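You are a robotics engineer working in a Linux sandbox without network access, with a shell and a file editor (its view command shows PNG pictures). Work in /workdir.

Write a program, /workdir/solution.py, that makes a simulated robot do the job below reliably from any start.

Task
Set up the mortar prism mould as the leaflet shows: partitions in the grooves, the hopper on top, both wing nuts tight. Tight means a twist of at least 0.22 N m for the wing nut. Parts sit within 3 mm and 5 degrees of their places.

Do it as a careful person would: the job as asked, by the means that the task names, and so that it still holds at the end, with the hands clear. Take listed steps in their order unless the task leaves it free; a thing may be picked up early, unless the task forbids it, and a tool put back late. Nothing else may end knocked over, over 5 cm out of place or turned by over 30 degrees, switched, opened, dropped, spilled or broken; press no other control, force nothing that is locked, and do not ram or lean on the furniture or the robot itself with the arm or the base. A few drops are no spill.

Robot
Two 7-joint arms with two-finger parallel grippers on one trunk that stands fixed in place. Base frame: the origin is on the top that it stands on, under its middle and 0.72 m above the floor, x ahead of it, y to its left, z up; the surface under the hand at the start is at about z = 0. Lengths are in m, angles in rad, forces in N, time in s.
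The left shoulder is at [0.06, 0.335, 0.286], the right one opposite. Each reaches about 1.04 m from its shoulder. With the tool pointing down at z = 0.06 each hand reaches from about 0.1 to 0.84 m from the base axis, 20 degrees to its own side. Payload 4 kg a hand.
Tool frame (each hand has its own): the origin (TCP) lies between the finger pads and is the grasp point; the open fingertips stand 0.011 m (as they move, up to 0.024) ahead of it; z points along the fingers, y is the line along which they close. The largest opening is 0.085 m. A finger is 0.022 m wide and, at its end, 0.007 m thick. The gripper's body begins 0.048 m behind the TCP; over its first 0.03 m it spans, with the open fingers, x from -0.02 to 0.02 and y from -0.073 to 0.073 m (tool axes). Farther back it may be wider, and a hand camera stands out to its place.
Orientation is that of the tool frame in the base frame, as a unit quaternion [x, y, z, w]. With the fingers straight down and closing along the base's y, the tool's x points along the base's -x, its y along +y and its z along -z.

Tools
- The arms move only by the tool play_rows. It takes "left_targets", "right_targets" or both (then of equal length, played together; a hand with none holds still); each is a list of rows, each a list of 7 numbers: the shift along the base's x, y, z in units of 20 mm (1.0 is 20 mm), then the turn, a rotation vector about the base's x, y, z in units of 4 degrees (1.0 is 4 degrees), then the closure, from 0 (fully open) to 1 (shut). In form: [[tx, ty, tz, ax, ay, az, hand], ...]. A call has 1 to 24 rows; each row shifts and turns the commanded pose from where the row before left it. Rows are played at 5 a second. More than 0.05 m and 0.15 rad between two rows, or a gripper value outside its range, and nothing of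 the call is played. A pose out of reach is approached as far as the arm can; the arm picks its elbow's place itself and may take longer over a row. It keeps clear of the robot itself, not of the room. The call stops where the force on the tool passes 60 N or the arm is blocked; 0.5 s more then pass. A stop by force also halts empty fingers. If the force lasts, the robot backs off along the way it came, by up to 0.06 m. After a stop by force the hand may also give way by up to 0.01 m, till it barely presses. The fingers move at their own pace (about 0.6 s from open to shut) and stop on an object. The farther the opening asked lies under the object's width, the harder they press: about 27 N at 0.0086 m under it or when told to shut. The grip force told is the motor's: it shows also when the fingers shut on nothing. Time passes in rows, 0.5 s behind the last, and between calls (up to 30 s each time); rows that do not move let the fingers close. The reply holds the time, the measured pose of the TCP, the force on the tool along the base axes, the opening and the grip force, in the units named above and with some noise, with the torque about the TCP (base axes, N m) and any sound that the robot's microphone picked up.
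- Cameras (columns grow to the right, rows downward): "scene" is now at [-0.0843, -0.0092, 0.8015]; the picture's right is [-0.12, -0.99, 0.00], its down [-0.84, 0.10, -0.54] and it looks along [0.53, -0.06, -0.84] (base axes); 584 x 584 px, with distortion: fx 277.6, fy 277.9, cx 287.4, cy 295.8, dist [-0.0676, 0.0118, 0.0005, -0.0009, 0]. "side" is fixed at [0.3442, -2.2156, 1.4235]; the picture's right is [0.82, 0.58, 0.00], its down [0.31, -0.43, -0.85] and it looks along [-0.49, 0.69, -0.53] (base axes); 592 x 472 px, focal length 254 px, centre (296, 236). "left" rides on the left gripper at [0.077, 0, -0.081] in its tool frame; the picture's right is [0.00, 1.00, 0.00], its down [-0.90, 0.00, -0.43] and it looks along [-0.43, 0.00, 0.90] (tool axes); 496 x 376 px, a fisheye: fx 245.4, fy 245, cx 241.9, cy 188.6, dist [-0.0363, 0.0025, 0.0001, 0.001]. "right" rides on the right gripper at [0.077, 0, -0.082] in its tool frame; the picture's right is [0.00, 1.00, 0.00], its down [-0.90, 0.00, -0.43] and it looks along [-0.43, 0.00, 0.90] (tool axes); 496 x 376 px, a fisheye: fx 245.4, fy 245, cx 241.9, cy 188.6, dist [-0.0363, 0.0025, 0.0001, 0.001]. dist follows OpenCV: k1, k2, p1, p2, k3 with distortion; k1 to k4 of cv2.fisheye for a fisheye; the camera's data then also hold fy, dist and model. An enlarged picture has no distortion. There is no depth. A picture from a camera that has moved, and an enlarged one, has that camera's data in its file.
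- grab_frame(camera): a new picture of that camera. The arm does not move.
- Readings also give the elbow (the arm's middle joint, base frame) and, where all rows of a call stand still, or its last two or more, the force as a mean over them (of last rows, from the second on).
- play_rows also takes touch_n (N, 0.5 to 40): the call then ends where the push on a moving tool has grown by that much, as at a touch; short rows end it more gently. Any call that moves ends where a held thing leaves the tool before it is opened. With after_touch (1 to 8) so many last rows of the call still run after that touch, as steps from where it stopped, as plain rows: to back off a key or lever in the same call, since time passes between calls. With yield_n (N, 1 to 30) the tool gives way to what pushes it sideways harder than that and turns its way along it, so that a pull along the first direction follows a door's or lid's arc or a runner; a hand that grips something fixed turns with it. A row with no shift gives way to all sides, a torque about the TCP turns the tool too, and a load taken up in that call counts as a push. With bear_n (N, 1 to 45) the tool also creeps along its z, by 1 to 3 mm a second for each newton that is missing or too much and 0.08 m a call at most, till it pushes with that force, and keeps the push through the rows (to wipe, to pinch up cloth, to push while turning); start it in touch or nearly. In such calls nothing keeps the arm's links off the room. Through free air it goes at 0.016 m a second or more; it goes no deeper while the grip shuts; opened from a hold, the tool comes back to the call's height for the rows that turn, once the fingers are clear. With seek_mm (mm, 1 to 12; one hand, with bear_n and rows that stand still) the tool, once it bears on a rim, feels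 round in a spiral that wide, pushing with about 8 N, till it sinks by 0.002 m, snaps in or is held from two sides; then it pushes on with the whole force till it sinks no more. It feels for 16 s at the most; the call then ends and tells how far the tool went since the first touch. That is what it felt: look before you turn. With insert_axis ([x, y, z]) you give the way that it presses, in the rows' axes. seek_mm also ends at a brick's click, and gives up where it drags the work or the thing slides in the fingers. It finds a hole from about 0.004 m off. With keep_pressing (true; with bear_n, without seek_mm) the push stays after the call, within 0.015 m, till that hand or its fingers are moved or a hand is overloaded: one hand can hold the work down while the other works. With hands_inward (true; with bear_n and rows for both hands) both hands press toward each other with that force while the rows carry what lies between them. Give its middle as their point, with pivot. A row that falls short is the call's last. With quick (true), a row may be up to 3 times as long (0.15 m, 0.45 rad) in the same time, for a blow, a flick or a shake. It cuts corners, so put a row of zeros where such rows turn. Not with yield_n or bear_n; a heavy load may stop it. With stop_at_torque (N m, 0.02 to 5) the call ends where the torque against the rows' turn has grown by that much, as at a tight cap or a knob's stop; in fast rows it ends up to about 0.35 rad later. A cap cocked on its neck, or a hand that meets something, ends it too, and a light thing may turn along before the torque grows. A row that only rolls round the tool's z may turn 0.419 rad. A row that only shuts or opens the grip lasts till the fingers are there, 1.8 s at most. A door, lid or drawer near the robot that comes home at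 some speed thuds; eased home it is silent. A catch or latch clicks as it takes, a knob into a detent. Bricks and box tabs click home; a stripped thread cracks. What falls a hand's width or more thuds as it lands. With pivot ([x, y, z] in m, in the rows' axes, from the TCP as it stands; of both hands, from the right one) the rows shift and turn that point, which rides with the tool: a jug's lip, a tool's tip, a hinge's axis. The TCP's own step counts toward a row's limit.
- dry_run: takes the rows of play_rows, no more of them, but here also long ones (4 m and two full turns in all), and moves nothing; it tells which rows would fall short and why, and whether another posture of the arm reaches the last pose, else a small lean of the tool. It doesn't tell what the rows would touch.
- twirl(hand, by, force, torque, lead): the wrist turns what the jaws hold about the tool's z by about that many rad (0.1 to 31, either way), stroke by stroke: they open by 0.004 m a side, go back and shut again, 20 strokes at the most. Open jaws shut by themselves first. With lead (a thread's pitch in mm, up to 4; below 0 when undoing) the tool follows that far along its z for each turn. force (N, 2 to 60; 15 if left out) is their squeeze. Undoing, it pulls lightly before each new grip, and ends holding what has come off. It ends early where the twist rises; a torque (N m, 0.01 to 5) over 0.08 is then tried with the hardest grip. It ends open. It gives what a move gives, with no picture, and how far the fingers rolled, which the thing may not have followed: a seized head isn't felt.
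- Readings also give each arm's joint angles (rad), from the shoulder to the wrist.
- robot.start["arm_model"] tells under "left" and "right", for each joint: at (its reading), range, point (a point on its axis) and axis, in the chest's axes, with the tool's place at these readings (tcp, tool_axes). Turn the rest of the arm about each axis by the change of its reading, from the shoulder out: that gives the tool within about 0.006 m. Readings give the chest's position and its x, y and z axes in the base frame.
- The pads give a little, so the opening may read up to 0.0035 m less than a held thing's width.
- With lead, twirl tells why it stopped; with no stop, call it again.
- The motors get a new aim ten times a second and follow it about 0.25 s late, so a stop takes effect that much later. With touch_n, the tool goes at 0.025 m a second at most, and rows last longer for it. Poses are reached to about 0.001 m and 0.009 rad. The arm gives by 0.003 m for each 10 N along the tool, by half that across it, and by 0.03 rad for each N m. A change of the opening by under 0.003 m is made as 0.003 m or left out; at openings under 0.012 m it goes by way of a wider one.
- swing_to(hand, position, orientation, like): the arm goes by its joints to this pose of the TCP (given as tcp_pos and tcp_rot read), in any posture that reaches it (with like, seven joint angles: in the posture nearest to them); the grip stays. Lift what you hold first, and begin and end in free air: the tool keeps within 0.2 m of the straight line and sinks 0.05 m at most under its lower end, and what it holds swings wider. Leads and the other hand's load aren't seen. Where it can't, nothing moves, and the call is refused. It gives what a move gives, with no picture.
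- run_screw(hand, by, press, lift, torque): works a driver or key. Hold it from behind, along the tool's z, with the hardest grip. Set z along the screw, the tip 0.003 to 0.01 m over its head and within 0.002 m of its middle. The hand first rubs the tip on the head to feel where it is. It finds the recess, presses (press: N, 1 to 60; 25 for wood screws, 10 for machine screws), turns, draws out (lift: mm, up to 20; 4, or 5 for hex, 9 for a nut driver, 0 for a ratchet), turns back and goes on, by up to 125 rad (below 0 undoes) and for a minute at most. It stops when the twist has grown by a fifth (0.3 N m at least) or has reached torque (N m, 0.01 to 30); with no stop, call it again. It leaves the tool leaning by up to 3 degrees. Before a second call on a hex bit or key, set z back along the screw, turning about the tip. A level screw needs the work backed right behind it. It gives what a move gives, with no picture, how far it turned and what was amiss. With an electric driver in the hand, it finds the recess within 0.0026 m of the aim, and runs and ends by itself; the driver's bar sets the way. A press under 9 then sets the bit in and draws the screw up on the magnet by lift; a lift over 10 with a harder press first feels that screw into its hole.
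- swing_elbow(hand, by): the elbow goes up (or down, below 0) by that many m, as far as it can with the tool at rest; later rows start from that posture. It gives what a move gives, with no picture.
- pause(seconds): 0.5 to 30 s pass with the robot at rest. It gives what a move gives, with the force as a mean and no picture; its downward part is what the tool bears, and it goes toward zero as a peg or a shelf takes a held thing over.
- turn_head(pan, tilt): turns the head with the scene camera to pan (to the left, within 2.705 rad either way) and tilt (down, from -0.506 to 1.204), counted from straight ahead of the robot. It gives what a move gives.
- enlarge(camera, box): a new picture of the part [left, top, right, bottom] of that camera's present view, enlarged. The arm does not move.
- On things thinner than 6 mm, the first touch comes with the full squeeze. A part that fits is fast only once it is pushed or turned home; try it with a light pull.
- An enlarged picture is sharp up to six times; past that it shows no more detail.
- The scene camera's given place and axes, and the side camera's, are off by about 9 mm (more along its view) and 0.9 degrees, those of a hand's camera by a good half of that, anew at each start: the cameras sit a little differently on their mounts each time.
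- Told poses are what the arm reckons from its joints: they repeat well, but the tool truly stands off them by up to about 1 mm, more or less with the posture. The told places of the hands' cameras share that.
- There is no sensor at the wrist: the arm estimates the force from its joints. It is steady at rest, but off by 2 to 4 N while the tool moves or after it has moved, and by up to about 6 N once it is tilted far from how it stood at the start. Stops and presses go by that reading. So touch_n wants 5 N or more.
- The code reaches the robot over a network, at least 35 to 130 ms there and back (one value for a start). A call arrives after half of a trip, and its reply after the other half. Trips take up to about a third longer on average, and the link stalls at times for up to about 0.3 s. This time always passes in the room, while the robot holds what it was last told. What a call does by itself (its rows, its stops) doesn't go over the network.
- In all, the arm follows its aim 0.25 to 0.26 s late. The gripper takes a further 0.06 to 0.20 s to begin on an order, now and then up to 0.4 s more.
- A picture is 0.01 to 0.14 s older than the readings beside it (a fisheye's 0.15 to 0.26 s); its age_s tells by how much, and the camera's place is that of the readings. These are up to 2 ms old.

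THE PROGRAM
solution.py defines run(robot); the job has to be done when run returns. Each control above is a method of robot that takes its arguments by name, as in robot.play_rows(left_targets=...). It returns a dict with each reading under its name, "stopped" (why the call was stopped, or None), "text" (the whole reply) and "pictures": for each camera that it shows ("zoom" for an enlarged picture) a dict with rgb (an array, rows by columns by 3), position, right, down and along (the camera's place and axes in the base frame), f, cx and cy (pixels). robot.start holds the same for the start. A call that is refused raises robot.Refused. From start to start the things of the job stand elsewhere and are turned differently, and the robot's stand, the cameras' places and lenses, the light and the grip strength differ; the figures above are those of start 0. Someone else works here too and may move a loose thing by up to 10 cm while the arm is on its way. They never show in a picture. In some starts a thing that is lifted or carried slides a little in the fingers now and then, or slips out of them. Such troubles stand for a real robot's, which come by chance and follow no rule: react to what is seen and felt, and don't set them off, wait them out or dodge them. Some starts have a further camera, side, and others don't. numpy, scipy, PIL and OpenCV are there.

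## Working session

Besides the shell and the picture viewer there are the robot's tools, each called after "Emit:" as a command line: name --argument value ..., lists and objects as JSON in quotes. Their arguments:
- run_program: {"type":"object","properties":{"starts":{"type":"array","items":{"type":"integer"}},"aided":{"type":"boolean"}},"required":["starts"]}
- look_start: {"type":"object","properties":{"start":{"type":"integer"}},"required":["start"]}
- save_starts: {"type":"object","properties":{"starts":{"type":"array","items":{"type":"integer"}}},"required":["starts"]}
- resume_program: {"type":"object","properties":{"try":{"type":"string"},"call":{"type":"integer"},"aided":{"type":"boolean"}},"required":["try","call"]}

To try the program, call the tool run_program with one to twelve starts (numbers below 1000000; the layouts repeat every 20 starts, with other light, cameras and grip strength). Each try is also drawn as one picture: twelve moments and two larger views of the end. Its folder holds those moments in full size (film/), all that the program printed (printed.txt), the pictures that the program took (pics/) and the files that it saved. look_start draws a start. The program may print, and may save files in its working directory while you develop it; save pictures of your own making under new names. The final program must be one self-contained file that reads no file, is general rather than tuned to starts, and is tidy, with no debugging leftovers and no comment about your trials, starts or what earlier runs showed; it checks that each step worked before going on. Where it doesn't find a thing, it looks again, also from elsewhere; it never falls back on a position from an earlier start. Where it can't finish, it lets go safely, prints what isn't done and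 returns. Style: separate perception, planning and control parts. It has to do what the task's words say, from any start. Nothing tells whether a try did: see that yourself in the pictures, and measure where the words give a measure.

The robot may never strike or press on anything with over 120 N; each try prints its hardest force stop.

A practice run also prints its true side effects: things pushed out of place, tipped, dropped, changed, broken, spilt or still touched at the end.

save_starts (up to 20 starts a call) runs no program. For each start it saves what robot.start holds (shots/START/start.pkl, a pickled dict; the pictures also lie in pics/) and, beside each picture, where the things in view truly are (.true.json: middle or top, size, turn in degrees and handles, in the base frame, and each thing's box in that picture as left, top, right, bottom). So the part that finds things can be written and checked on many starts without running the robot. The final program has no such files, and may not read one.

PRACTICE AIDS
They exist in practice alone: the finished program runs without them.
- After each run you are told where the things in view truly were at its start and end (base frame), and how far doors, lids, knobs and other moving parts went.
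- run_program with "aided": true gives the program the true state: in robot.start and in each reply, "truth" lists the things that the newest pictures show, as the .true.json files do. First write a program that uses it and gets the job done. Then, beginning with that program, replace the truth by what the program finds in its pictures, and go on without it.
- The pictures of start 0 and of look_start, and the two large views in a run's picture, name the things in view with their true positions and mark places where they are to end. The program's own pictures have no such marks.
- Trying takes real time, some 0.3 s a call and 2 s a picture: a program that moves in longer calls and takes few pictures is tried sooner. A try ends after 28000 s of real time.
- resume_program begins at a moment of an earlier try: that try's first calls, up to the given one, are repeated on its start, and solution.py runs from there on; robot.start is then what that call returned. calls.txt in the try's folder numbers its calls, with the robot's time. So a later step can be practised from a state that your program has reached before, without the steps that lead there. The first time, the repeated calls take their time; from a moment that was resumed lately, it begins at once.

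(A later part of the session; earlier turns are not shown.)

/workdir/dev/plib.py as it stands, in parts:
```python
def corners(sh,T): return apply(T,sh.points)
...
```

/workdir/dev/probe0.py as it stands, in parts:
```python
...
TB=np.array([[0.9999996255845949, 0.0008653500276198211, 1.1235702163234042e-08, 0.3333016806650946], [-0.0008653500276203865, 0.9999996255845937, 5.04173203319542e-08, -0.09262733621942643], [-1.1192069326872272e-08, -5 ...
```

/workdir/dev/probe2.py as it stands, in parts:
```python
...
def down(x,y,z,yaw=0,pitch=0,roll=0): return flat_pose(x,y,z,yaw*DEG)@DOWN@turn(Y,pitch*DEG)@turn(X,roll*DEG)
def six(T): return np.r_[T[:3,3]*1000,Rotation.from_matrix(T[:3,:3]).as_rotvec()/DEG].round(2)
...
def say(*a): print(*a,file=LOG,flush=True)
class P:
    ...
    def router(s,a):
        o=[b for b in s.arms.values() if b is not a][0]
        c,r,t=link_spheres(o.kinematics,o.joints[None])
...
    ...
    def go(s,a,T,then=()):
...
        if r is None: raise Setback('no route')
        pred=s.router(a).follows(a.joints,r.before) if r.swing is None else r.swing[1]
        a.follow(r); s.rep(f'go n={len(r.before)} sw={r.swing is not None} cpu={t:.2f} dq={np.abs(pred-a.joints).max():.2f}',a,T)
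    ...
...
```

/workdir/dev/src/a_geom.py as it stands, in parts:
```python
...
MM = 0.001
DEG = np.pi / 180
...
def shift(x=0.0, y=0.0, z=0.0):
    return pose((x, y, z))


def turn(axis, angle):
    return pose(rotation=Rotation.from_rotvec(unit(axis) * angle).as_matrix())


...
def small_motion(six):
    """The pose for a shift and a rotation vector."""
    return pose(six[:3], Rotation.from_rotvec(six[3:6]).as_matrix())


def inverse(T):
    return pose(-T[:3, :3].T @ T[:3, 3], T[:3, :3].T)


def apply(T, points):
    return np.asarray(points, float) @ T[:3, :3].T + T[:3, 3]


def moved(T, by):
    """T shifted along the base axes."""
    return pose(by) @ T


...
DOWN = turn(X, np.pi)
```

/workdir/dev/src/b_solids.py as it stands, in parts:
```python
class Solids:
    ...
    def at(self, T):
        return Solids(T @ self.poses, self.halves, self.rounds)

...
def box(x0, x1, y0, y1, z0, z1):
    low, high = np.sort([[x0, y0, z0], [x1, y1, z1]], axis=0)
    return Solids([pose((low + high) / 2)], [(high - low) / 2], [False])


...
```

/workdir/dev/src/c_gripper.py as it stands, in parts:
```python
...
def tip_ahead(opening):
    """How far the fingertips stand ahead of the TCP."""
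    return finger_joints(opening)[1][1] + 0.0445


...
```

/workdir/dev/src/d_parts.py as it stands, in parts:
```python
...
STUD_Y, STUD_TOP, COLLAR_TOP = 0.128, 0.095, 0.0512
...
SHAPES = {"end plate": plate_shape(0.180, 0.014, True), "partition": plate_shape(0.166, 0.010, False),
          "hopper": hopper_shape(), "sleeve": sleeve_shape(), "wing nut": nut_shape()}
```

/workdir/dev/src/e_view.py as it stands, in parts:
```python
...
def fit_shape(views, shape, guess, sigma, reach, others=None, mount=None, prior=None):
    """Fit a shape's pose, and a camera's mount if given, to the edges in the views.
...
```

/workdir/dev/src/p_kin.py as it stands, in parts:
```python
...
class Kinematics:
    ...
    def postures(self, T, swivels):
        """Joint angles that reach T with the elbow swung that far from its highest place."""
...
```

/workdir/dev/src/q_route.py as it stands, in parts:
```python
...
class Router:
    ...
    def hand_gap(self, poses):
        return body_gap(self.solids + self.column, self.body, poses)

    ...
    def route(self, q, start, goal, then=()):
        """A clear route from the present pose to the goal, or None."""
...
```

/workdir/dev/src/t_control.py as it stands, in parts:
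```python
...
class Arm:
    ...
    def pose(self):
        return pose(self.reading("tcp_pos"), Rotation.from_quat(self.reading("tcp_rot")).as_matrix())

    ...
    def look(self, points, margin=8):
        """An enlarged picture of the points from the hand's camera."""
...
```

```bash
cd /workdir/dev; cat src/q_route.py src/t_control.py; cat probe0.py probe2.py plib.py
```

```text
JOINT_MARGIN = 0.12
LINK_CLEARANCE = 0.015
TRAVEL_CLEARANCE = 0.012
TRUNK = box(-0.16, 0.05, -0.05, 0.05, 0, 0.9)


def least_gap(solids, centres, radii):
    """For each row of sphere centres, the least distance of its spheres to the solids."""
    middle = (centres.min(axis=1) + centres.max(axis=1)) / 2
    extent = (np.linalg.norm(centres - middle[:, None], axis=2) + radii).max(axis=1)
    near = solids.gaps(middle) < extent + 0.05
    least = np.full(len(centres), 0.05)
    for i in np.flatnonzero(near.any(axis=1)):
        rows = near[i]
        gaps = solids.only([i]).gaps(centres[rows].reshape(-1, 3)).reshape(rows.sum(), -1) - radii
        least[rows] = np.minimum(least[rows], gaps.min(axis=1))
    return least


def carried(body, poses):
    """The body's sphere centres at each of the poses."""
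    poses = np.asarray(poses)
    return body.centres @ poses[:, :3, :3].transpose(0, 2, 1) + poses[:, None, :3, 3]


def body_gap(solids, body, poses):
    return least_gap(solids, carried(body, poses), body.radii)


def sphere_gap(centres, radii, others, other_radii):
    between = np.linalg.norm(centres[:, :, None] - others[..., None, :, :], axis=3)
    return (between - radii[:, None] - other_radii).min(axis=(1, 2))


def link_spheres(kinematics, q):
    """Sphere centres along upper arm, forearm and wrist for rows of joint angles, and their radii."""
    tools, points, _ = kinematics.forward(q)
    shoulder, elbow, wrist, flange = points[:, 1], points[:, 3], points[:, 5], points[:, 6]
    chain = [shoulder + s * (elbow - shoulder) for s in np.linspace(0.3, 1, 7)]
    chain += [elbow + s * (wrist - elbow) for s in np.linspace(0.2, 1, 7)]
    chain += [wrist + s * (flange - wrist) for s in np.linspace(0.3, 0.95, 4)]
    radii = [0.052] * 5 + [0.06, 0.072, 0.058] + [0.05] * 5 + [0.058] + [0.048] * 4
    return np.stack(chain, axis=1), np.array(radii), tools


def straight(A, B, extra_turn=0.0, step=0.04, turn_step=0.13):
    """Tool poses from A to B; the roll about the tool's z is changed by extra_turn."""
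    axis = np.cross(A[:3, 2], B[:3, 2])
    lean = unit(axis) * np.arctan2(np.linalg.norm(axis), A[:3, 2] @ B[:3, 2])
    rest = (Rotation.from_rotvec(lean).as_matrix() @ A[:3, :3]).T @ B[:3, :3]
    roll = np.arctan2(rest[1, 0], rest[0, 0]) + extra_turn
    if distance(A, B) < 1e-4 and np.linalg.norm(lean) < 1e-3:
        turn_step *= 2.5
    n = int(np.ceil(max(distance(A, B) / step, np.hypot(roll, np.linalg.norm(lean)) / turn_step, 1e-3)))
    shares = np.arange(1, n + 1)[:, None] / n
    poses = np.tile(np.eye(4), (n, 1, 1))
    poses[:, :3, 3] = A[:3, 3] + shares * (B[:3, 3] - A[:3, 3])
    poses[:, :3, :3] = (Rotation.from_rotvec(shares * lean).as_matrix() @ A[:3, :3]
                        @ Rotation.from_rotvec(shares * roll * Z).as_matrix())
    return list(poses)


def through(poses, step=0.04):
    return [T for A, B in zip(poses, poses[1:]) for T in straight(A, B, step=step)]


class Route:
    """Tool poses to follow, with at most one swing by the joints between two stretches."""

    def __init__(self, before, swing=None, after=()):
        self.before, self.swing, self.after = list(before), swing, list(after)


class Router:
    """Finds postures and routes for one arm among fixed solids and the other arm."""

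    def __init__(self, kinematics, solids, other_arm, body):
        self.kinematics, self.other_arm, self.body = kinematics, other_arm, body
        x, y, z = kinematics.shoulder
        self.inward = -np.sign(y)
        self.column = cylinder(x, y, 0.05, 0, z + 0.06)
        self.solids = solids + TRUNK + cylinder(x, -y, 0.052, 0, z + 0.06)

    def link_gap(self, q):
        """How far the arm's links are from everything, and the hand from the robot itself."""
        centres, radii, tools = link_spheres(self.kinematics, q)
        hand = carried(Spheres(self.body.centres[::4], self.body.radii[::4]), tools), self.body.radii[::4]
        other = self.other_arm.centres, self.other_arm.radii
        return np.min([least_gap(self.solids, centres, radii),
                       least_gap(self.column, centres[:, 10:], radii[10:]) + 0.01,
                       sphere_gap(centres, radii, *other), sphere_gap(*hand, *other) + 0.008,
                       sphere_gap(*hand, centres[:, :7], radii[:7])], axis=0)

    def hand_gap(self, poses):
        return body_gap(self.solids + self.column, self.body, poses)

    def trace(self, q, poses):
        """The joint angles along tool poses, for each row of q, and whether the arm can follow."""
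        trail, able = [], np.ones(len(q), bool)
        floor = np.minimum(JOINT_MARGIN, self.kinematics.margin(q) - 0.01)
        for T in poses:
            before = q
            q, error = self.kinematics.settle(q, T, 2)
            able &= (error < 0.002) & (self.kinematics.margin(q) > floor) & (np.abs(q - before).max(axis=1) < 0.45)
            trail.append(q)
            if not able.any():
                break
        return np.stack(trail, axis=1), able

    def postures(self, T, then=()):
        """Clear postures at T from which the tool can go on through `then`, the best first."""
        q = self.kinematics.postures(T, np.linspace(-1.5, 1.5, 21))
        q = q[self.kinematics.margin(q) > JOINT_MARGIN + 0.04]
        if not len(q):
            return q
        trail, able = self.trace(q, [T] + through([T, *then]))
        q, trail = q[able], trail[able]
        if not len(q):
            return q
        ends = trail[:, [0, trail.shape[1] // 2, -1]]
        gap = self.link_gap(ends.reshape(-1, 7)).reshape(len(q), -1).min(axis=1)
        margin = self.kinematics.margin(trail).min(axis=1)
        elbow = self.kinematics.forward(q)[1][:, 3]
        cost = (-20 * gap - 2 * np.minimum(margin, 0.6) - 3 * elbow[:, 2] - self.inward * elbow[:, 1]
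                + 0.8 * (q[:, 1] < 0) + 0.8 * (q[:, 5] < 0))
        order = np.argsort(cost)
        return q[order[gap[order] > LINK_CLEARANCE + 0.003]]

    def follows(self, q, poses, then=()):
        """The joint angles at the last pose, if the links stay clear all the way and through `then`."""
        trail, able = self.trace(q[None], poses + through([poses[-1], *then]))
        if not able[0]:
            return None
        gaps = self.link_gap(np.vstack([q, trail[0]]))
        return trail[0, len(poses) - 1] if gaps.min() > min(LINK_CLEARANCE, gaps[0] - MM) else None

    def route(self, q, start, goal, then=()):
        """A clear route from the present pose to the goal, or None."""
        ends = self.hand_gap([start, goal])
        limits = np.minimum(ends - MM, TRAVEL_CLEARANCE)

        def clear(poses):
            away = np.linalg.norm(np.array(poses)[:, None, :3, 3] - [start[:3, 3], goal[:3, 3]], axis=2)
            return (self.hand_gap(poses) > np.minimum((limits + 0.05 * away).min(axis=1), TRAVEL_CLEARANCE)).all()

        def raised(T, height, x=None, y=None):
            position = [T[0, 3] if x is None else x, T[1, 3] if y is None else y, max(T[2, 3], height)]
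            return pose(position, T[:3, :3])

        mid_y = self.kinematics.shoulder[1] + 0.2 * self.inward
        stations = [(start, goal)] + [(raised(start, h), raised(goal, h)) for h in (0.15, 0.2, 0.3)]
        stations += [(raised(start, h, x, y), raised(goal, h, x, y))
                     for h in (0.2, 0.3) for x, y in ((0.36, None), (0.38, mid_y), (0.45, mid_y))]

        def legs(A, B):
            lift, drop = raised(start, A[2, 3]), raised(goal, B[2, 3])
            return through(distinct([start, lift, A]), 0.03), through(distinct([B, drop, goal]), 0.03)

        def distinct(poses):
            return poses[:1] + [B for A, B in zip(poses, poses[1:]) if distance(A, B) > MM]

        for A, B in stations:
            out, back = legs(A, B)
            roll = rotation_between(A, B) @ A[:3, 2]
            for extra in (0.0, -2 * np.pi * np.sign(roll)):
                poses = out + straight(A, B, extra) + back
                if clear(poses) and self.follows(q, poses, then) is not None:
                    return Route(poses)

        arrivals = self.postures(goal, then)
        for A, B in stations[2:] if len(arrivals) else ():
            out, back = legs(A, B)
            first = self.follows(q, out) if out else q
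            if first is None or not clear(out + [B] + back):
                continue
            trail, able = self.trace(arrivals[:12], [goal] + back[::-1] + [B])
            lasts = trail[able, -1]
            for last in lasts[np.argsort(np.arange(len(lasts)) * 0.15 + np.abs(lasts - first).max(axis=1))]:
                swing = np.linspace(first, last, 30)
                tools = self.kinematics.forward(swing)[0]
                stray = tools[:, :3, 3] - np.linspace(A[:3, 3], B[:3, 3], 30)
                gaps = self.link_gap(swing)
                if (np.linalg.norm(stray, axis=1).max() < 0.17 and tools[:, 2, 3].min() > min(A[2, 3], B[2, 3]) - 0.04
                        and gaps.min() > min(LINK_CLEARANCE, gaps[0] - MM) and clear(tools)
                        and self.follows(last, [B] + back, then) is not None):
                    return Route(out, (B, last), back)
        return None


# ======================================================================
# Control: one arm with its gripper and camera
# ======================================================================


class Setback(Exception):
    """A step did not go as planned."""


class Link:
    """The connection to the robot, with its newest readings."""

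    def __init__(self, robot):
        self.robot, self.readings = robot, dict(robot.start)

    def call(self, name, **arguments):
        try:
            reply = getattr(self.robot, name)(**arguments)
        except self.robot.Refused as refusal:
            raise Setback(f"{name} was refused: {refusal}") from None
        self.readings.update(reply)
        return reply


class Arm:
    def __init__(self, link, side):
        self.link, self.side = link, side
        start = link.robot.start
        chest = pose(start["chest position"], np.array(start["chest axes"]).T)
        self.kinematics = Kinematics(start["arm_model"][side], chest)
        self.mount = Mount()
        self.lens = View(start["pictures"][side], Mount())
        self.lens_in_tool = inverse(self.pose) @ self.lens.told
        self.closure = 1 - min(self.opening / FULL_OPENING, 1)
        self.load = None

    def reading(self, name):
        return self.link.readings[f"{self.side}_{name}"]

    @property
    def pose(self):
        return pose(self.reading("tcp_pos"), Rotation.from_quat(self.reading("tcp_rot")).as_matrix())

    @property
    def joints(self):
        return np.array(self.reading("joint angles"))

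    @property
    def opening(self):
        return float(np.clip(self.reading("opening"), 0, FULL_OPENING))

    @property
    def force(self):
        return np.array(self.reading("ft_force"))

    def rows_to(self, poses):
        rows, last = [], self.pose
        for T in poses:
            rows.append([*(T[:3, 3] - last[:3, 3]) / 0.02, *rotation_between(last, T) / (4 * DEG), self.closure])
            last = T
        return [[float(v) for v in row] for row in rows]

    def play(self, poses, **options):
        """Lead the tool through the poses. Returns why it stopped early, if it did."""
        for first in range(0, len(poses), 24):
            part = poses[first:first + 24]
            reply = self.link.call("play_rows", **{f"{self.side}_targets": self.rows_to(part)}, **options)
            if reply["stopped"]:
                return reply["stopped"]
        return None

    def set_opening(self, opening):
        self.closure = float(np.clip(1 - opening / FULL_OPENING, 0, 1))
        self.rest(1)

    def rest(self, rows=2, **options):
        still = [[0.0] * 6 + [self.closure]] * rows
        return self.link.call("play_rows", **{f"{self.side}_targets": still}, **options)["stopped"]

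    def move(self, goal, step=0.03, **options):
        return self.play(straight(self.pose, goal, step=step), **options)

    def follow(self, route):
        stopped = self.play(route.before)
        if route.swing and not stopped:
            T, joints = route.swing
            stopped = self.link.call("swing_to", hand=self.side, position=T[:3, 3].tolist(), like=joints.tolist(),
                                     orientation=Rotation.from_matrix(T[:3, :3]).as_quat().tolist())["stopped"]
        stopped = stopped or self.play(route.after)
        if stopped:
            raise Setback(f"the {self.side} arm was stopped: {stopped}")

    def look(self, points, margin=8):
        """An enlarged picture of the points from the hand's camera."""
        pixels = self.lens.project(points, self.pose @ self.lens_in_tool @ self.mount.error)
        size = np.array([self.lens.width, self.lens.height])
        pixels = np.clip(pixels, 0, size)
        low, high = pixels.min(axis=0) - margin, pixels.max(axis=0) + margin
        half = np.clip((high - low).max() / 2, 42, 170)
        middle = np.clip((low + high) / 2, half, size - half)
        frame = [int(v) for v in (*(middle - half), *(middle + half))]
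        picture = self.link.call("enlarge", camera=self.side, box=frame)["pictures"]["zoom"]
        return View(picture, self.mount, gripper_solids(self.opening).at(self.pose))
ARM={'left': {'at': [-0.00227, 0.10908, -0.30962, 1.67272, 0.03438, 1.36485, 2.82953], 'range': [[-3.05433, 3.05433], [-2.19911, 2.19911], [-3.05433, 3.05433], [0.03491, 2.53073], [-3.05433, 3.05433], [-2.04204, 2.04204], [-3.05433, 3.05433]], 'point': [[0.06, 0.33, -0.1283], [0.06, 0.3354, 0.0], [0.0829, 0.3418, 0.2092], [0.1039, 0.3358, 0.4185], [0.2961, 0.2669, 0.3761], [0.3947, 0.2349, 0.3545], [0.3947, 0.2348, 0.187]], 'axis': [[0.0, 0.0, -1.0], [-0.0022, 1.0, 0.0], [0.1089, 0.0002, 0.9941], [0.3008, 0.9531, -0.0332], [0.9315, -0.3011, -0.2043], [0.3077, 0.9515, 0.0004], [0.0003, 0.0004, -1.0]], 'slides': [False, False, False, False, False, False, False], 'tcp': [0.3947, 0.2348, 0.045], 'tool_axes': [[-1.0, 0.0007, -0.0003], [0.0007, 1.0, 0.0004], [0.0003, 0.0004, -1.0]]}, 'right': {'at': [0.11484, 0.35186, -0.55763, 1.38893, 0.18588, 1.45107, 2.47383], 'range': [[-3.05433, 3.05433], [-2.19911, 2.19911], [-3.05433, 3.05433], [0.03491, 2.53073], [-3.05433, 3.05433], [-2.04204, 2.04204], [-3.05433, 3.05433]], 'point': [[0.06, -0.33, -0.1283], [0.0606, -0.3353, 0.0], [0.1334, -0.3334, 0.1975], [0.2016, -0.3201, 0.3962], [0.3606, -0.1871, 0.3728], [0.4431, -0.1219, 0.3603], [0.4434, -0.1218, 0.1928]], 'axis': [[0.0, 0.0, 1.0], [-0.1145, 0.9934, 0.0], [-0.3424, -0.0395, -0.9387], [-0.5907, 0.786, 0.1824], [-0.7805, -0.6139, 0.1179], [-0.6183, 0.7859, -0.0012], [-0.002, -0.0001, 1.0]], 'slides': [False, False, False, False, False, False, False], 'tcp': [0.4437, -0.1218, 0.0508], 'tool_axes': [[-1.0, 0.0011, -0.002], [0.0011, 1.0, 0.0001], [0.002, 0.0001, -1.0]]}}
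MERR=np.array([[0.999994997978875, -0.0006587606191977338, -0.0030935500119311774, 0.003537266221056889], [0.0006515051164770453, 0.999997036407929, -0.0023457869558624607, 0.001654429841185469], [0.003095086155978441, 0.002343759758525702, 0.999992463587542, -0.002586583965965144], [0.0, 0.0, 0.0, 1.0]])
TB=np.array([[0.9999996255845949, 0.0008653500276198211, 1.1235702163234042e-08, 0.3333016806650946], [-0.0008653500276203865, 0.9999996255845937, 5.04173203319542e-08, -0.09262733621942643], [-1.1192069326872272e-08, -5.042702427011005e-08, 0.9999999999999987, -3.701461658830106e-09], [0.0, 0.0, 0.0, 1.0]])


import pickle, time
np.set_printoptions(precision=4,suppress=True,linewidth=170)
def down(x,y,z,yaw=0,pitch=0,roll=0): return flat_pose(x,y,z,yaw*DEG)@DOWN@turn(Y,pitch*DEG)@turn(X,roll*DEG)
def six(T): return np.r_[T[:3,3]*1000,Rotation.from_matrix(T[:3,:3]).as_rotvec()/DEG].round(2)
LOG=open('log.txt','w')
def say(*a): print(*a,file=LOG,flush=True)
class P:
    def __init__(s,robot):
        if 'arm_model' not in robot.start or 'right' not in robot.start['pictures']:
            robot.start['arm_model']=ARM; robot.start['pictures']={h:robot.grab_frame(camera=h)['pictures'][h] for h in ('left','right')}
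        s.link=Link(robot); s.calls=[]; c0=s.link.call; s.link.call=lambda n,**k:(s.calls.append(n),c0(n,**k))[1]; s.arms={h:Arm(s.link,h) for h in ('left','right')}
        s.arms['right'].mount.error=MERR
        s.solids=BASE.solids.at(TB)+box(-1,2,-2,2,-1,0)+box(-1,2,.45,1,-1,2)+box(.74,2,-2,2,-1,2)+box(0,.02,-.21,.21,0,.3).at(flat_pose(.5435,-.04,0,3*DEG)@turn(Y,27*DEG))
    def router(s,a):
        o=[b for b in s.arms.values() if b is not a][0]
        c,r,t=link_spheres(o.kinematics,o.joints[None])
        return Router(a.kinematics,s.solids,Spheres(c[0],r)+gripper_spheres(o.opening).at(o.pose),gripper_spheres(a.opening)+(a.load or Spheres()))
    def rep(s,tag,a,T=None):
        N=a.pose; T=N if T is None else T
        say(len(s.calls),tag,N[:3,3],'err',np.round((N[:3,3]-T[:3,3])*1000,1),np.round(rotation_between(T,N)/DEG,2),'F',a.force,a.reading('moment'),'w',a.reading('opening'),a.reading('grasp_force'),'t',s.link.readings['time_s'],
          *[l for l in s.link.readings['text'].split('\n') if not l.startswith(('left','right','chest','head','time_s'))])
    def go(s,a,T,then=()):
        t=time.time(); r=s.router(a).route(a.joints,a.pose,T,then); t=time.time()-t
        if r is None: raise Setback('no route')
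        pred=s.router(a).follows(a.joints,r.before) if r.swing is None else r.swing[1]
        a.follow(r); s.rep(f'go n={len(r.before)} sw={r.swing is not None} cpu={t:.2f} dq={np.abs(pred-a.joints).max():.2f}',a,T)
    def move(s,a,T,step=0.03,**k): r=a.move(T,step,**k); s.rep('move',a,T); return r
    def still(s,a,n=2,**k): T=a.pose; a.rest(n,**k); s.rep('still',a,T)
    def jaw(s,a,w): a.set_opening(w); s.rep('jaw',a)
def corners(sh,T): return apply(T,sh.points)
def corners(sh,T): return apply(T,sh.points)
FLAT=[.004,.004,.002,.02,.02,.04]
def calibrate(s,a,yaws):
    vs=[]
    for dx,dy,yaw in yaws:
        T=down(TB[0,3]+dx,TB[1,3]+dy,0.18,yaw); s.go(a,T); s.still(a,1); vs.append(a.look(corners(BASE,TB)))
    for reach in (0.006,0.002):
        f=fit_shape(vs,BASE,TB,[.004,.004,1e-4,1e-4,1e-4,.02],reach,mount=a.mount)
    say('cal',six(inverse(TB)@f.pose),f.support,six(a.mount.error),a.mount.error.tolist()); return f.pose
def locate(s,a,sh,T,flip=False,others=None):
    v=a.look(corners(sh,T)); best=None
    for F in ([np.eye(4),turn(Z,np.pi)] if flip else [np.eye(4)]):
        f=fit_shape([v],sh,T@F,[.002,.002,.001,.02,.01,.02],0.002,others); say(' locate',six(inverse(T@F)@f.pose),round(f.support,2),f.sigma*1000)
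        if best is None or f.support>best.support: best=f
    return best.pose
def insert(s,a,sh,I,goal,depth,Tb,others,ref=None):
    a.load=covering_spheres(sh.solids,0.01).at(I); H=moved(goal,(0,0,depth+0.012)); s.go(a,moved(H,(0,0,.07))@inverse(I)); s.move(a,H@inverse(I)); a.load=None; s.still(a,2)
    v=a.look(np.vstack([corners(sh,H),corners(sh,goal)]))
    f=fit_shape([v],sh,a.pose@I,[.002,.002,.002,.01,.02,.01],0.004); say(' inhand',six(inverse(a.pose@I)@f.pose),round(f.support,2),f.sigma*1000)
    I=inverse(a.pose)@f.pose
    b=fit_shape([v],BASE,Tb,[.001,.001,.0005,.002,.002,.005],0.002,sh.solids.at(f.pose)+others); say(' base',six(inverse(Tb)@b.pose),round(b.support,2),b.sigma*1000)
    G=b.pose@inverse(Tb)@goal@inverse(I)
    s.move(a,moved(G,(0,0,depth+0.007))); s.move(a,moved(G,(0,0,depth+0.003)))
    s.move(a,moved(G,(0,0,-0.003)),0.004,touch_n=8); say(' left',six(inverse(goal)@a.pose@I))
    if a.pose[2,3]-G[2,3]>0.003:
        s.still(a,2,bear_n=10,seek_mm=3); say(' left',six(inverse(goal)@a.pose@I))
        s.move(a,moved(a.pose,(0,0,G[2,3]-a.pose[2,3]-0.003)),0.004,touch_n=8); say(' left',six(inverse(goal)@a.pose@I))
```

```bash
cd /workdir; cat dev/build.sh; tail -n 40 solution.py | head -5; tail -5 runs/020_start8/calls.txt; cat runs/020_start8/log.txt | cut -c1-200 | tail -22; cat dev/dv.py dev/util.py dev/show.py
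```

```text
#!/bin/bash
cd /workdir/dev; cat src/[a-y]_*.py "$@" > ../solution.py; python3 -m py_compile ../solution.py; date
    s.move(a,moved(G,(0,0,-0.003)),0.004,touch_n=8); say(' left',six(inverse(goal)@a.pose@I))
    if a.pose[2,3]-G[2,3]>0.003:
        s.still(a,2,bear_n=10,seek_mm=3); say(' left',six(inverse(goal)@a.pose@I))
        s.move(a,moved(a.pose,(0,0,G[2,3]-a.pose[2,3]-0.003)),0.004,touch_n=8); say(' left',six(inverse(goal)@a.pose@I))
def tr(robot):
191 335.1 s play_rows
192 336.3 s play_rows
193 340.2 s play_rows
194 341.0 s play_rows
195 341.2 s enlarge
52 go n=40 sw=False cpu=0.06 dq=0.01 [ 0.4695 -0.2194  0.1299] err [-0.5  0.6 -0.1] [ 0.16 -0.03  0.05] F [ 0.  -0.2 -1. ] [0.0, -0.03, 0.03] w 0.0588 0.1 t 313.9
53 still [ 0.4698 -0.2195  0.1298] err [ 0.3 -0.1 -0.1] [0. 0. 0.] F [ 1.2 -0.5 -0.9] [0.02, 0.12, 0.01] w 0.0588 0.1 t 314.7
nut [ 0.67 -0.01 -1.08  0.    0.25 -0.  ] 0.8784765751791112
G [[-0.3176 -0.9412  0.1156  0.4561]
 [-0.8844  0.3379  0.322  -0.247 ]
 [-0.3421  0.     -0.9397  0.0253]
 [ 0.      0.      0.      1.    ]] [-0.0055]
55 go n=3 sw=False cpu=0.01 dq=0.16 [ 0.4555 -0.248   0.0651] err [-0.6 -1.  -0.2] [-0.34  0.03  0.24] F [ 0.9 -1.2 -1.9] [0.3, 0.29, 0.13] w 0.0588 0.1 t 316.3
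56 move [ 0.4569 -0.2475  0.0329] err [ 0.8 -0.5  7.6] [ 0.34  0.01 -0.33] F [ 0.  -2.8  0.7] [0.44, 0.31, 0.06] w 0.0588 0.6 t 318.7 stopped in row 2 (right hand): the force on the tool changed by as
57 jaw [ 0.4568 -0.2472  0.0325] err [0. 0. 0.] [0. 0. 0.] F [ 1.2 -1.5 -0.9] [0.22, 0.26, 0.13] w 0.0 22.9 t 320.0 stopped in row 1 (right hand): the held thing left the tool; the commanded pose is n
58 move [ 0.4559 -0.247   0.1558] err [-0.2 -0.   0.5] [-0.15  0.08 -0.25] F [ 0.8 -1.1 -0.7] [0.26, 0.24, 0.09] w 0.0 22.7 t 321.8
59 still [ 0.456  -0.247   0.1554] err [ 0.1  0.  -0.4] [-0.06  0.09  0.01] F [ 0.9 -1.2 -0.7] [0.26, 0.25, 0.08] w 0.0 22.4 t 322.6
nut in hand [ 0.59  0.11 -0.23 -1.11  0.29  0.37] 0.10553318066175713
yaw 150
62 go n=25 sw=False cpu=0.03 dq=0.50 [ 0.3482 -0.4001  0.0675] err [ 0.6 -0.1  0.4] [-0.06  0.45 -0.32] F [-1.2  1.3 -1.6] [0.4, 0.09, -0.15] w 0.0 22.8 t 330.1
63 move [ 0.3478 -0.3992  0.0248] err [ 0.2  0.8 -0.3] [-0.   -0.12  0.31] F [-1.6  1.9 -2. ] [0.39, -0.04, -0.27] w 0.0 22.0 t 332.4
64 jaw [ 0.3478 -0.3992  0.0249] err [0. 0. 0.] [0. 0. 0.] F [-1.5  2.  -2. ] [0.38, -0.04, -0.26] w 0.0588 0.2 t 333.8
65 move [ 0.3478 -0.399   0.0854] err [0.  0.2 0.5] [-0.02  0.1   0.17] F [-0.5  2.  -1.4] [0.27, 0.2, -0.1] w 0.0588 0.1 t 335.1
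66 jaw [ 0.3478 -0.399   0.0851] err [0. 0. 0.] [0. 0. 0.] F [-1.2  2.3 -1.8] [0.33, 0.13, -0.19] w 0.0335 0.1 t 336.3
67 go n=16 sw=False cpu=0.02 dq=0.01 [ 0.3608 -0.3808  0.0798] err [ 0.8 -0.8 -0.2] [ 0.28  0.16 -0.27] F [ 1.  -0.1 -0.9] [-0.01, 0.15, 0.06] w 0.0335 0.2 t 340.2
68 still [ 0.3609 -0.3807  0.0799] err [0.1 0.1 0.1] [ 0.11 -0.03 -0.  ] F [ 0.9 -0.1 -0.9] [-0.02, 0.14, 0.05] w 0.0335 0.1 t 341.0
upright [ 0.57 -0.44 -0.    0.    0.   -0.22] 0.013906731661598058 [[-0.8641351635050544, -0.50325979294402, 1.8722002413252054e-07, 0.35972506465919174], [0.5032597929413825, -0.8641351634991935, 3.5
import glob,pickle,json,time
exec(''.join(open(f).read() for f in sorted(glob.glob('/workdir/dev/src/[a-y]_*.py'))))
from util import start,truth,save,grid
np.set_printoptions(precision=4,suppress=True,linewidth=170)
def ortho(v,T,x0,x1,y0,y1,z=0,res=0.0005,gridstep=None):
    xs=np.arange(x0,x1,res); ys=np.arange(y1,y0,-res)
    P=np.stack(np.broadcast_arrays(xs[None,:],ys[:,None],z),-1)
    im=sample(v.rgb,v.project(apply(T,P))).copy()
    if gridstep:
        for x in np.arange(np.ceil(x0/gridstep),x1/gridstep)*gridstep:
            for y in np.arange(np.ceil(y0/gridstep),y1/gridstep)*gridstep:
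                cv2.circle(im,(round((x-x0)/res),round((y1-y)/res)),1 if abs(x)>1e-6 and abs(y)>1e-6 else 2,(0,255,255),-1)
    return im
def draw(v,items,k=1,others=None):
    im=cv2.resize(v.rgb,None,fx=k,fy=k,interpolation=cv2.INTER_CUBIC)
    for sh,T in items:
        p=apply(T,sh.edges(apply(inverse(T),v.eye))[:,:3])
        s=v.sees(p,sh.solids.grown(-0.3*MM).at(T)+(others or Solids()))
        for u in (v.project(p[s])+0.5)*k-0.5: cv2.circle(im,tuple(np.round(u*16).astype(int)),8,(0,255,255),-1,cv2.LINE_AA,4)
    return im
def six(T): return np.r_[T[:3,3]*1000,Rotation.from_matrix(T[:3,:3]).as_rotvec()/DEG].round(2)
def load(run,name,mount=None,blinds=None):
    d=glob.glob(f'/workdir/runs/{run:03d}_*')[0] if isinstance(run,int) else run
    f=glob.glob(f'{d}/pics/{name:03d}_*.png')[0]
    p=json.load(open(f[:-4]+'.json')); p['rgb']=cv2.imread(f)[...,::-1].copy()
    return View(p,mount or Mount(),blinds)
import numpy as np, cv2, pickle, json
from scipy.spatial.transform import Rotation as Rot
def axes(p): return np.array([p['right'],p['down'],p['along']]).T
def project(p,X):
    x=(np.asarray(X,float)-p['position'])@axes(p)
    m=p.get('model'); f=p['f']; fy=p.get('fy',f)
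    if m=='fisheye':
        r=np.hypot(x[...,0],x[...,1]); th=np.arctan2(r,x[...,2]); k=p['dist']; t2=th*th
        s=th*(1+t2*(k[0]+t2*(k[1]+t2*(k[2]+t2*k[3]))))/np.maximum(r,1e-12)
        a,b=x[...,0]*s,x[...,1]*s
    else:
        a,b=x[...,0]/x[...,2],x[...,1]/x[...,2]
        if m=='radial':
            k1,k2,p1,p2,k3=p['dist']; r2=a*a+b*b; g=1+r2*(k1+r2*(k2+r2*k3))
            a,b=a*g+2*p1*a*b+p2*(r2+2*a*a), b*g+p1*(r2+2*b*b)+2*p2*a*b
    return np.stack([p['cx']+f*a,p['cy']+fy*b],-1)
def ortho(p,x0,x1,y0,y1,z=0,res=0.002):
    xs=np.arange(x1,x0,-res); ys=np.arange(y1,y0,-res)
    X=np.stack(np.broadcast_arrays(xs[:,None],ys[None,:],z),-1)
    uv=project(p,X).astype(np.float32)
    return cv2.remap(p['rgb'],uv[...,0],uv[...,1],cv2.INTER_LINEAR)
def start(s): return pickle.load(open(f'/workdir/shots/{s}/start.pkl','rb'))
def truth(s):
    th={}
    for c in ['scene','left','right']:
        for t in json.load(open(f'/workdir/shots/{s}/pics/000_{c}.true.json'))['things']:
            th[(t['name'],tuple(t['centre']))]=t
    return [th[k] for k in sorted(th)]
def save(name,rgb): cv2.imwrite('/workdir/pics/'+name,np.ascontiguousarray(rgb[...,::-1]))
def grid(ims,n):
    ims=list(ims)
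    while len(ims)%n: ims.append(ims[0]*0)
    return np.vstack([np.hstack(ims[i:i+n]) for i in range(0,len(ims),n)])
import sys,glob,cv2,numpy as np
run=glob.glob(f'/workdir/runs/{int(sys.argv[1]):03d}_*')[0]
fs=sorted(f for f in glob.glob(run+'/pics/*.png') if '000_' not in f)
sel=[fs[int(i)] for i in sys.argv[2:]] or fs
sz=496 if len(sel)<=3 else 400 if len(sel)<=6 else 320
n=3 if len(sel)<=6 else 4
ims=[]
for f in sel:
    im=cv2.imread(f); k=sz/max(im.shape[:2]); im=cv2.resize(im,None,fx=k,fy=k,interpolation=cv2.INTER_AREA); o=np.zeros((sz,sz,3),np.uint8); o[:im.shape[0],:im.shape[1]]=im[:sz,:sz]
    cv2.putText(o,f'{fs.index(f)}:'+f.split('/')[-1][:3],(3,14),0,0.5,(0,255,255),1); ims.append(o)
n=min(n,len(ims))
while len(ims)%n: ims.append(ims[0]*0)
cv2.imwrite('/workdir/pics/a.png',np.vstack([np.hstack(ims[i:i+n]) for i in range(0,len(ims),n)])); print(len(fs))
```

Emit:
resume_program --try "020_start8" --call 173 --aided true

```text
start 8: the program crashed; ended at 343 s after 27 calls; force stops 0; side effects: pm nut0 is still touched; picture: runs/021_start8/film.png
truly, at the start (base frame, m): partition plate middle [0.381, 0.374, 0.02], turned 152.0 degrees; partition plate middle [0.337, 0.293, 0.025], turned 1.0 degrees; partition plate middle [0.338, 0.23, 0.025], turned 0.0 degrees; partition plate middle [0.338, 0.186, 0.025], turned 0.0 degrees; grooved end plate middle [0.338, 0.142, 0.025], turned -90.0 degrees; grooved end plate middle [0.338, 0.098, 0.025], turned -90.0 degrees; filling hopper middle [0.38, -0.373, 0.014], turned 5.0 degrees; clamp sleeve middle [0.448, -0.081, 0.013], turned -98.0 degrees; clamp sleeve middle [0.49, 0.18, 0.013], turned -31.0 degrees; wing nut middle [0.503, 0.003, 0.009], turned 148.0 degrees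; wing nut middle [0.46, -0.234, 0.009], turned -20.0 degrees; leaflet middle [0.647, -0.042, 0.133], turned -90.0 degrees; steel roller middle [0.451, -0.555, 0.021], turned -90.0 degrees
truly, at the end (base frame, m): partition plate middle [0.381, 0.374, 0.02], turned 152.0 degrees; partition plate middle [0.358, -0.091, 0.032], turned -90.0 degrees; partition plate middle [0.308, -0.093, 0.032], turned -90.0 degrees; partition plate middle [0.257, -0.093, 0.032], turned -90.0 degrees; grooved end plate middle [0.333, -0.004, 0.032], turned 90.0 degrees; grooved end plate middle [0.333, -0.18, 0.032], turned -90.0 degrees; filling hopper middle [0.333, -0.091, 0.066], turned -90.0 degrees; clamp sleeve middle [0.333, -0.219, 0.071], turned -99.0 degrees; clamp sleeve middle [0.49, 0.18, 0.013], turned -31.0 degrees; wing nut middle [0.379, -0.391, 0.143], turned 151.0 degrees; wing nut middle [0.46, -0.234, 0.009], turned -20.0 degrees; steel roller middle [0.451, -0.555, 0.021], turned -90.0 degrees; steel roller middle [0.295, -0.555, 0.021], turned -90.0 degrees; steel roller middle [0.451, -0.617, 0.021], turned -90.0 degrees; steel roller middle [0.295, -0.617, 0.021], turned -90.0 degrees; brake roller middle [0.451, -0.679, 0.021], turned -90.0 degrees
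Traceback (most recent call last):
  File "solution.py", line 1076, in run
    s.go(a,H); s.still(a,2); tr(robot)
    ~~~~^^^^^
  File "solution.py", line 1010, in go
    if r is None: raise Setback('no route')
                  ^^^^^^^^^^^^^^^^^^^^^^^^^
<run_path>.Setback: no route
```

```bash
cd /workdir; cut -c1-230 runs/021_start8/log.txt; python3 dev/show.py 21
```

```text
1 jaw [ 0.3412 -0.2193  0.085 ] err [0. 0. 0.] [0. 0. 0.] F [ 2.5 -2.5 -0.9] [0.08, 0.46, -0.07] w 0.0584 0.1 t 301.6
2 go n=20 sw=False cpu=0.03 dq=0.01 [ 0.4705 -0.02    0.1501] err [0.5 0.  0.1] [0.14 0.21 0.15] F [ 2.  -1.5  0.3] [0.18, 0.24, 0.04] w 0.0588 0.0 t 306.3
3 still [ 0.4701 -0.0201  0.1502] err [-0.4 -0.1  0.1] [ 0.06 -0.1   0.26] F [ 1.3 -1.5 -1.2] [0.18, 0.19, -0.02] w 0.0588 0.0 t 307.2
nut [ 1.13 -0.02  0.67  0.    0.14  0.  ] 0.8439972993506367
G [0.0019]
5 go n=3 sw=False cpu=0.01 dq=0.01 [0.5063 0.0094 0.0648] err [ 1.   0.5 -0.6] [-0.21  0.14 -0.35] F [ 0.7 -0.3 -1.8] [0.06, 0.08, 0.08] w 0.0588 0.0 t 308.6
6 move [0.5048 0.0078 0.0253] err [-0.5 -1.1 -0.1] [0.26 0.01 0.17] F [ 2.1 -1.5 -0.7] [0.2, 0.29, 0.06] w 0.0588 0.2 t 310.8
7 jaw [0.5045 0.0084 0.0258] err [0. 0. 0.] [0. 0. 0.] F [ 1.2 -0.8 -1.5] [0.06, 0.11, 0.02] w 0.042 28.9 t 312.5
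8 move [0.5061 0.0088 0.1563] err [ 0.8 -0.1  0.9] [-0.21  0.14 -0.25] F [ 1.4 -0.8 -2.1] [0.09, 0.16, -0.03] w 0.042 28.9 t 314.4
9 still [0.506  0.0089 0.1558] err [-0.1  0.1 -0.5] [0. 0. 0.] F [ 1.1 -1.2 -2. ] [0.16, 0.13, -0.03] w 0.042 28.6 t 315.3
nut in hand [ 0.42 -2.5  -2.04 -0.06  0.54  0.9 ] 0.8869977081526358
0 [0.0044] -0.3680981103120273
30 [0.0052] -0.3680981103120273
60 [0.012] -0.3680981103120273
90 [0.012] -0.3680981103120273
120 [0.012] -0.3680981103120273
150 [0.012] -0.3680981103120273
11 go n=11 sw=False cpu=0.01 dq=0.23 [ 0.3745 -0.3984  0.0654] err [-0.6 -0.7 -0.3] [ 0.08 -0.21 -0.07] F [-1.   2.4 -0.9] [0.11, 0.25, -0.18] w 0.042 28.3 t 321.1
12 move [ 0.3758 -0.3976  0.026 ] err [0.7 0.1 2.3] [0.02 0.16 0.18] F [-1.3  0.8  4.7] [0.41, 0.13, -0.05] w 0.042 29.1 t 323.4
   truth [([0.382, -0.386, 0.015], 151.0, 22, [0.0, 0.03]), ([0.46, -0.234, 0.009], -20.0, 90, [0.0, 0.018])]
13 jaw [ 0.3757 -0.3976  0.0261] err [0. 0. 0.] [0. 0. 0.] F [-1.   1.7 -1.3] [0.36, 0.16, -0.07] w 0.0584 0.1 t 325.2
14 move [ 0.375  -0.3968  0.0837] err [-0.7  0.8 -2.4] [-0.31  0.22  0.07] F [ 0.2  1.5 -2.5] [0.39, 0.17, 0.02] w 0.0584 0.2 t 326.2
   truth [([0.379, -0.392, 0.013], 151.0, 0, [0.0, 0.025]), ([0.46, -0.234, 0.009], -20.0, 90, [0.0, 0.018])]
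15 jaw [ 0.375  -0.3971  0.0834] err [0. 0. 0.] [0. 0. 0.] F [ 0.2  1.2 -2.8] [0.44, 0.15, 0.03] w 0.0345 0.1 t 327.4
17 go n=26 sw=False cpu=0.05 dq=0.02 [ 0.3802 -0.3898  0.0898] err [ 0.2  0.2 -0.2] [ 0.36  0.07 -0.25] F [ 1.2 -0.9 -0.7] [-0.04, 0.28, -0.01] w 0.0345 0.0 t 333.9
18 still [ 0.38   -0.3896  0.0897] err [-0.2  0.2 -0.1] [-0.06  0.1   0.16] F [ 2.1 -1.9 -2.2] [0.18, 0.37, -0.06] w 0.0345 0.2 t 334.8
upright [-0.55  1.26 -0.03 -0.   -0.    1.31] 0.882734341501165
20 go n=12 sw=False cpu=0.01 dq=0.05 [ 0.3795 -0.3908  0.0575] err [-0.3  0.6  0.1] [ 0.03  0.11 -0.16] F [ 1.1  0.9 -0.2] [-0.2, 0.09, 0.19] w 0.0345 0.1 t 338.0
21 move [ 0.3795 -0.3923  0.027 ] err [-0.3 -0.9 -0.4] [ 0.03  0.11 -0.02] F [ 2.6 -1.1  0.2] [0.18, 0.37, 0.1] w 0.0345 0.0 t 339.8
22 jaw [ 0.3795 -0.3923  0.0271] err [0. 0. 0.] [0. 0. 0.] F [ 2.6 -1.2  0.2] [0.19, 0.36, 0.1] w 0.0179 28.8 t 340.9
23 move [ 0.3797 -0.3905  0.1579] err [-0.1  0.9  0.5] [0.14 0.08 0.09] F [ 0.7 -0.8 -1.7] [0.08, 0.16, 0.02] w 0.0179 29.0 t 342.5
7
```

View /workdir/pics/a.png

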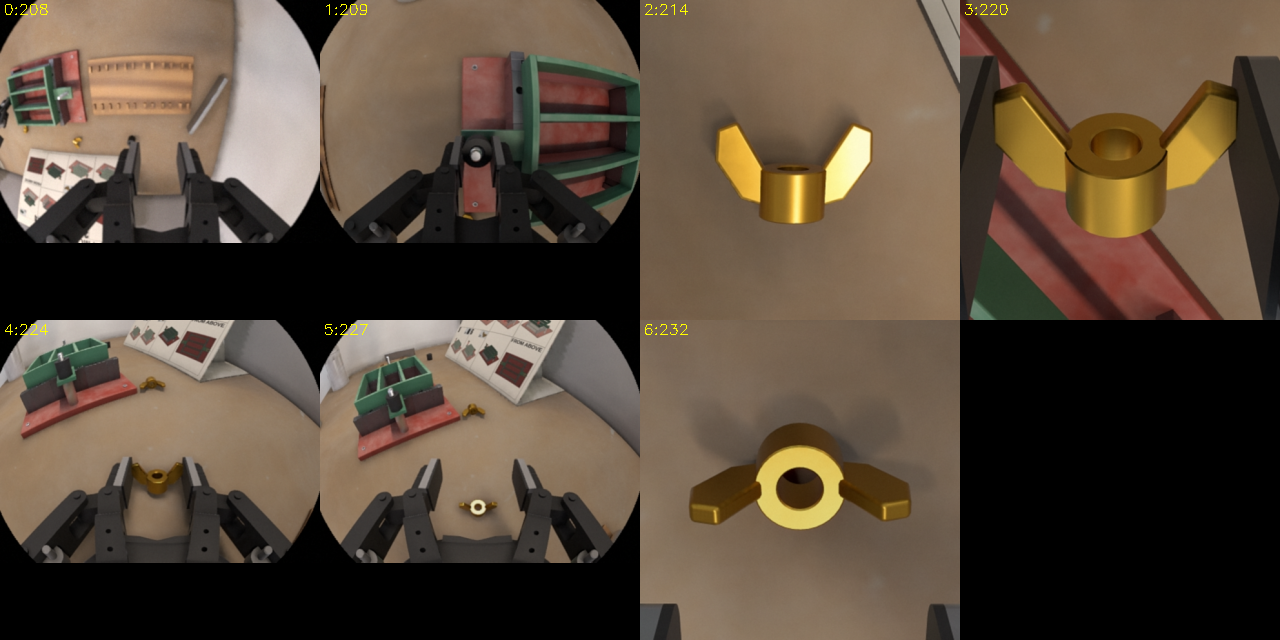

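```bash
cd /workdir/dev; tail -3 ../runs/021_start8/calls.txt; cat > p6.py <<'EOF'
def tr(robot):
    t=robot.grab_frame(camera='right')['truth']
    t=t['things'] if isinstance(t,dict) else t
    say('   truth',[(x['centre'],x['yaw'],x['tilt'],x['foot_top_z']) for x in t if 'nut' in x['name']])
def setup(robot):
    s=P(robot); a=s.arms['right']; a.mount.error=small_motion(np.r_[np.array([-0.94,3.25,-1.57])*MM,np.array([-.36,-.34,-.05])*DEG])
    Tb=TB@small_motion([-.0001,.00115,0,0,0,.16*DEG])
    s.solids+=box(-.09,.09,-.094,.094,0,.052).at(Tb)+SHAPES['hopper'].solids.at(Tb@shift(0,0,0.052)@turn(Z,90*DEG))
    return s,a,Tb,SHAPES['wing nut']
def run(robot):
    s,a,Tb,N=setup(robot); a.closure=1.0
    I=inverse(shift(0,0,0.003+tip_ahead(0.018))@DOWN)
    say(a.joints, a.pose)
    for yaw in range(0,360,30):
        H=down(*apply(Tb,(0,-STUD_Y,0))[:2],STUD_TOP+0.012+I[2,3],yaw); ro=s.router(a)
        r=ro.route(a.joints,a.pose,H); say(yaw,r is not None and (len(r.before),r.swing is not None),ro.hand_gap([H]),ro.postures(H)[:1])
    H=down(*apply(Tb,(0,-STUD_Y,0))[:2],STUD_TOP+0.012+I[2,3],270)
    s.go(a,H); s.still(a,2); tr(robot)
    v=a.look(np.vstack([corners(N,a.pose@I),corners(N,moved(a.pose@I,(0,0,-.05)))]))
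    f=fit_shape([v],N,a.pose@I,[.002,.002,.002,.02,.02,.05],0.003); say('nut in hand',six(inverse(a.pose)@f.pose),f.support,f.sigma*1000)
    say(a.joints)
EOF
./build.sh probe0.py probe2.py plib.py p6.py
```

```text
198 339.8 s play_rows
199 340.9 s play_rows
200 342.5 s play_rows
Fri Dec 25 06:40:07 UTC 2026
```

Emit:
resume_program --try "021_start8" --call 200 --aided true

```text
start 8: the program ran to its end; ended at 349 s after 6 calls; force stops 0; side effects: none; picture: runs/022_start8/film.png
truly, at the start (base frame, m): partition plate middle [0.381, 0.374, 0.02], turned 152.0 degrees; partition plate middle [0.337, 0.293, 0.025], turned 1.0 degrees; partition plate middle [0.338, 0.23, 0.025], turned 0.0 degrees; partition plate middle [0.338, 0.186, 0.025], turned 0.0 degrees; grooved end plate middle [0.338, 0.142, 0.025], turned -90.0 degrees; grooved end plate middle [0.338, 0.098, 0.025], turned -90.0 degrees; filling hopper middle [0.38, -0.373, 0.014], turned 5.0 degrees; clamp sleeve middle [0.448, -0.081, 0.013], turned -98.0 degrees; clamp sleeve middle [0.49, 0.18, 0.013], turned -31.0 degrees; wing nut middle [0.503, 0.003, 0.009], turned 148.0 degrees; wing nut middle [0.46, -0.234, 0.009], turned -20.0 degrees; leaflet middle [0.647, -0.042, 0.133], turned -90.0 degrees; steel roller middle [0.451, -0.555, 0.021], turned -90.0 degrees
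truly, at the end (base frame, m): partition plate middle [0.381, 0.374, 0.02], turned 152.0 degrees; partition plate middle [0.358, -0.091, 0.032], turned -90.0 degrees; partition plate middle [0.308, -0.093, 0.032], turned -90.0 degrees; partition plate middle [0.257, -0.093, 0.032], turned -90.0 degrees; grooved end plate middle [0.333, -0.004, 0.032], turned 90.0 degrees; grooved end plate middle [0.333, -0.18, 0.032], turned -90.0 degrees; filling hopper middle [0.333, -0.091, 0.066], turned -90.0 degrees; clamp sleeve middle [0.333, -0.219, 0.071], turned -99.0 degrees; clamp sleeve middle [0.49, 0.18, 0.013], turned -31.0 degrees; wing nut middle [0.466, -0.029, 0.009], turned 175.0 degrees; wing nut middle [0.46, -0.234, 0.009], turned -20.0 degrees; steel roller middle [0.295, -0.555, 0.021], turned -90.0 degrees; leaflet middle [0.647, -0.042, 0.133], turned -90.0 degrees; steel roller middle [0.451, -0.555, 0.021], turned -90.0 degrees; steel roller middle [0.295, -0.617, 0.021], turned -90.0 degrees; steel roller middle [0.451, -0.617, 0.021], turned -90.0 degrees
```

```bash
cd /workdir; cut -c1-230 runs/022_start8/log.txt; python3 dev/show.py 22
```

```text
[ 0.703  0.431  1.194  2.147 -0.527  0.895 -2.834] [[-0.878   0.4787  0.0049  0.3799]
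 [ 0.4787  0.878   0.0029 -0.3902]
 [-0.0029  0.0049 -1.      0.1575]
 [ 0.      0.      0.      1.    ]]
0 (29, False) [0.0162] [[ 1.0906  0.3199  0.8874  2.2609 -0.3828  0.7115  0.0672]]
30 (33, False) [0.0162] [[ 1.0906  0.3199  0.8874  2.2609 -0.3828  0.7115  0.5908]]
60 (37, False) [0.0162] [[ 1.0906  0.3199  0.8874  2.2609 -0.3828  0.7115  1.1143]]
90 (41, False) [0.0162] [[ 1.0907  0.3199  0.8874  2.2609 -0.3828  0.7115  1.6379]]
120 (45, False) [0.0162] [[ 1.0907  0.3199  0.8874  2.2609 -0.3828  0.7115  2.1615]]
150 (49, False) [0.0162] [[ 1.0908  0.3199  0.8875  2.2609 -0.3828  0.7115  2.6851]]
180 False [0.0162] [[ 0.3803  0.2494  0.0008  2.2385 -0.0004  0.6537  2.7623]]
210 (8, False) [0.0162] [[ 1.0908  0.3198  0.8875  2.261  -0.3828  0.7114 -2.5509]]
240 (12, False) [0.0162] [[ 1.0907  0.3198  0.8875  2.261  -0.3828  0.7114 -2.0273]]
270 (16, False) [0.0162] [[ 1.0907  0.3198  0.8875  2.261  -0.3828  0.7114 -1.5037]]
300 (20, False) [0.0162] [[ 1.0907  0.3198  0.8875  2.261  -0.3828  0.7114 -0.98  ]]
330 (24, False) [0.0162] [[ 1.0906  0.3199  0.8874  2.2609 -0.3828  0.7115 -0.4564]]
1 go n=16 sw=False cpu=0.02 dq=0.01 [ 0.3338 -0.2192  0.1349] err [0.4 0.3 0.5] [-0.   -0.16  0.  ] F [ 2.4 -1.4 -1.5] [0.31, 0.23, 0.13] w 0.0 24.1 t 347.7
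2 still [ 0.3338 -0.2192  0.1349] err [0. 0. 0.] [ 0.08 -0.08 -0.16] F [ 3.1 -1.6 -2.5] [0.31, 0.41, 0.08] w 0.0 23.8 t 348.7
   truth [([0.466, -0.029, 0.009], 175.0, 90, [-0.007, 0.024]), ([0.46, -0.234, 0.009], -20.0, 90, [0.0, 0.018])]
nut in hand [  -3.78   -0.06   24.81 -179.9    -0.64    0.67] 0.7334781177958254 [ 1.1876  0.6574  1.6844 13.7183 19.4293 35.671 ]
[ 0.874  0.267  0.599  2.257 -0.241  0.672 -1.676]
4
```

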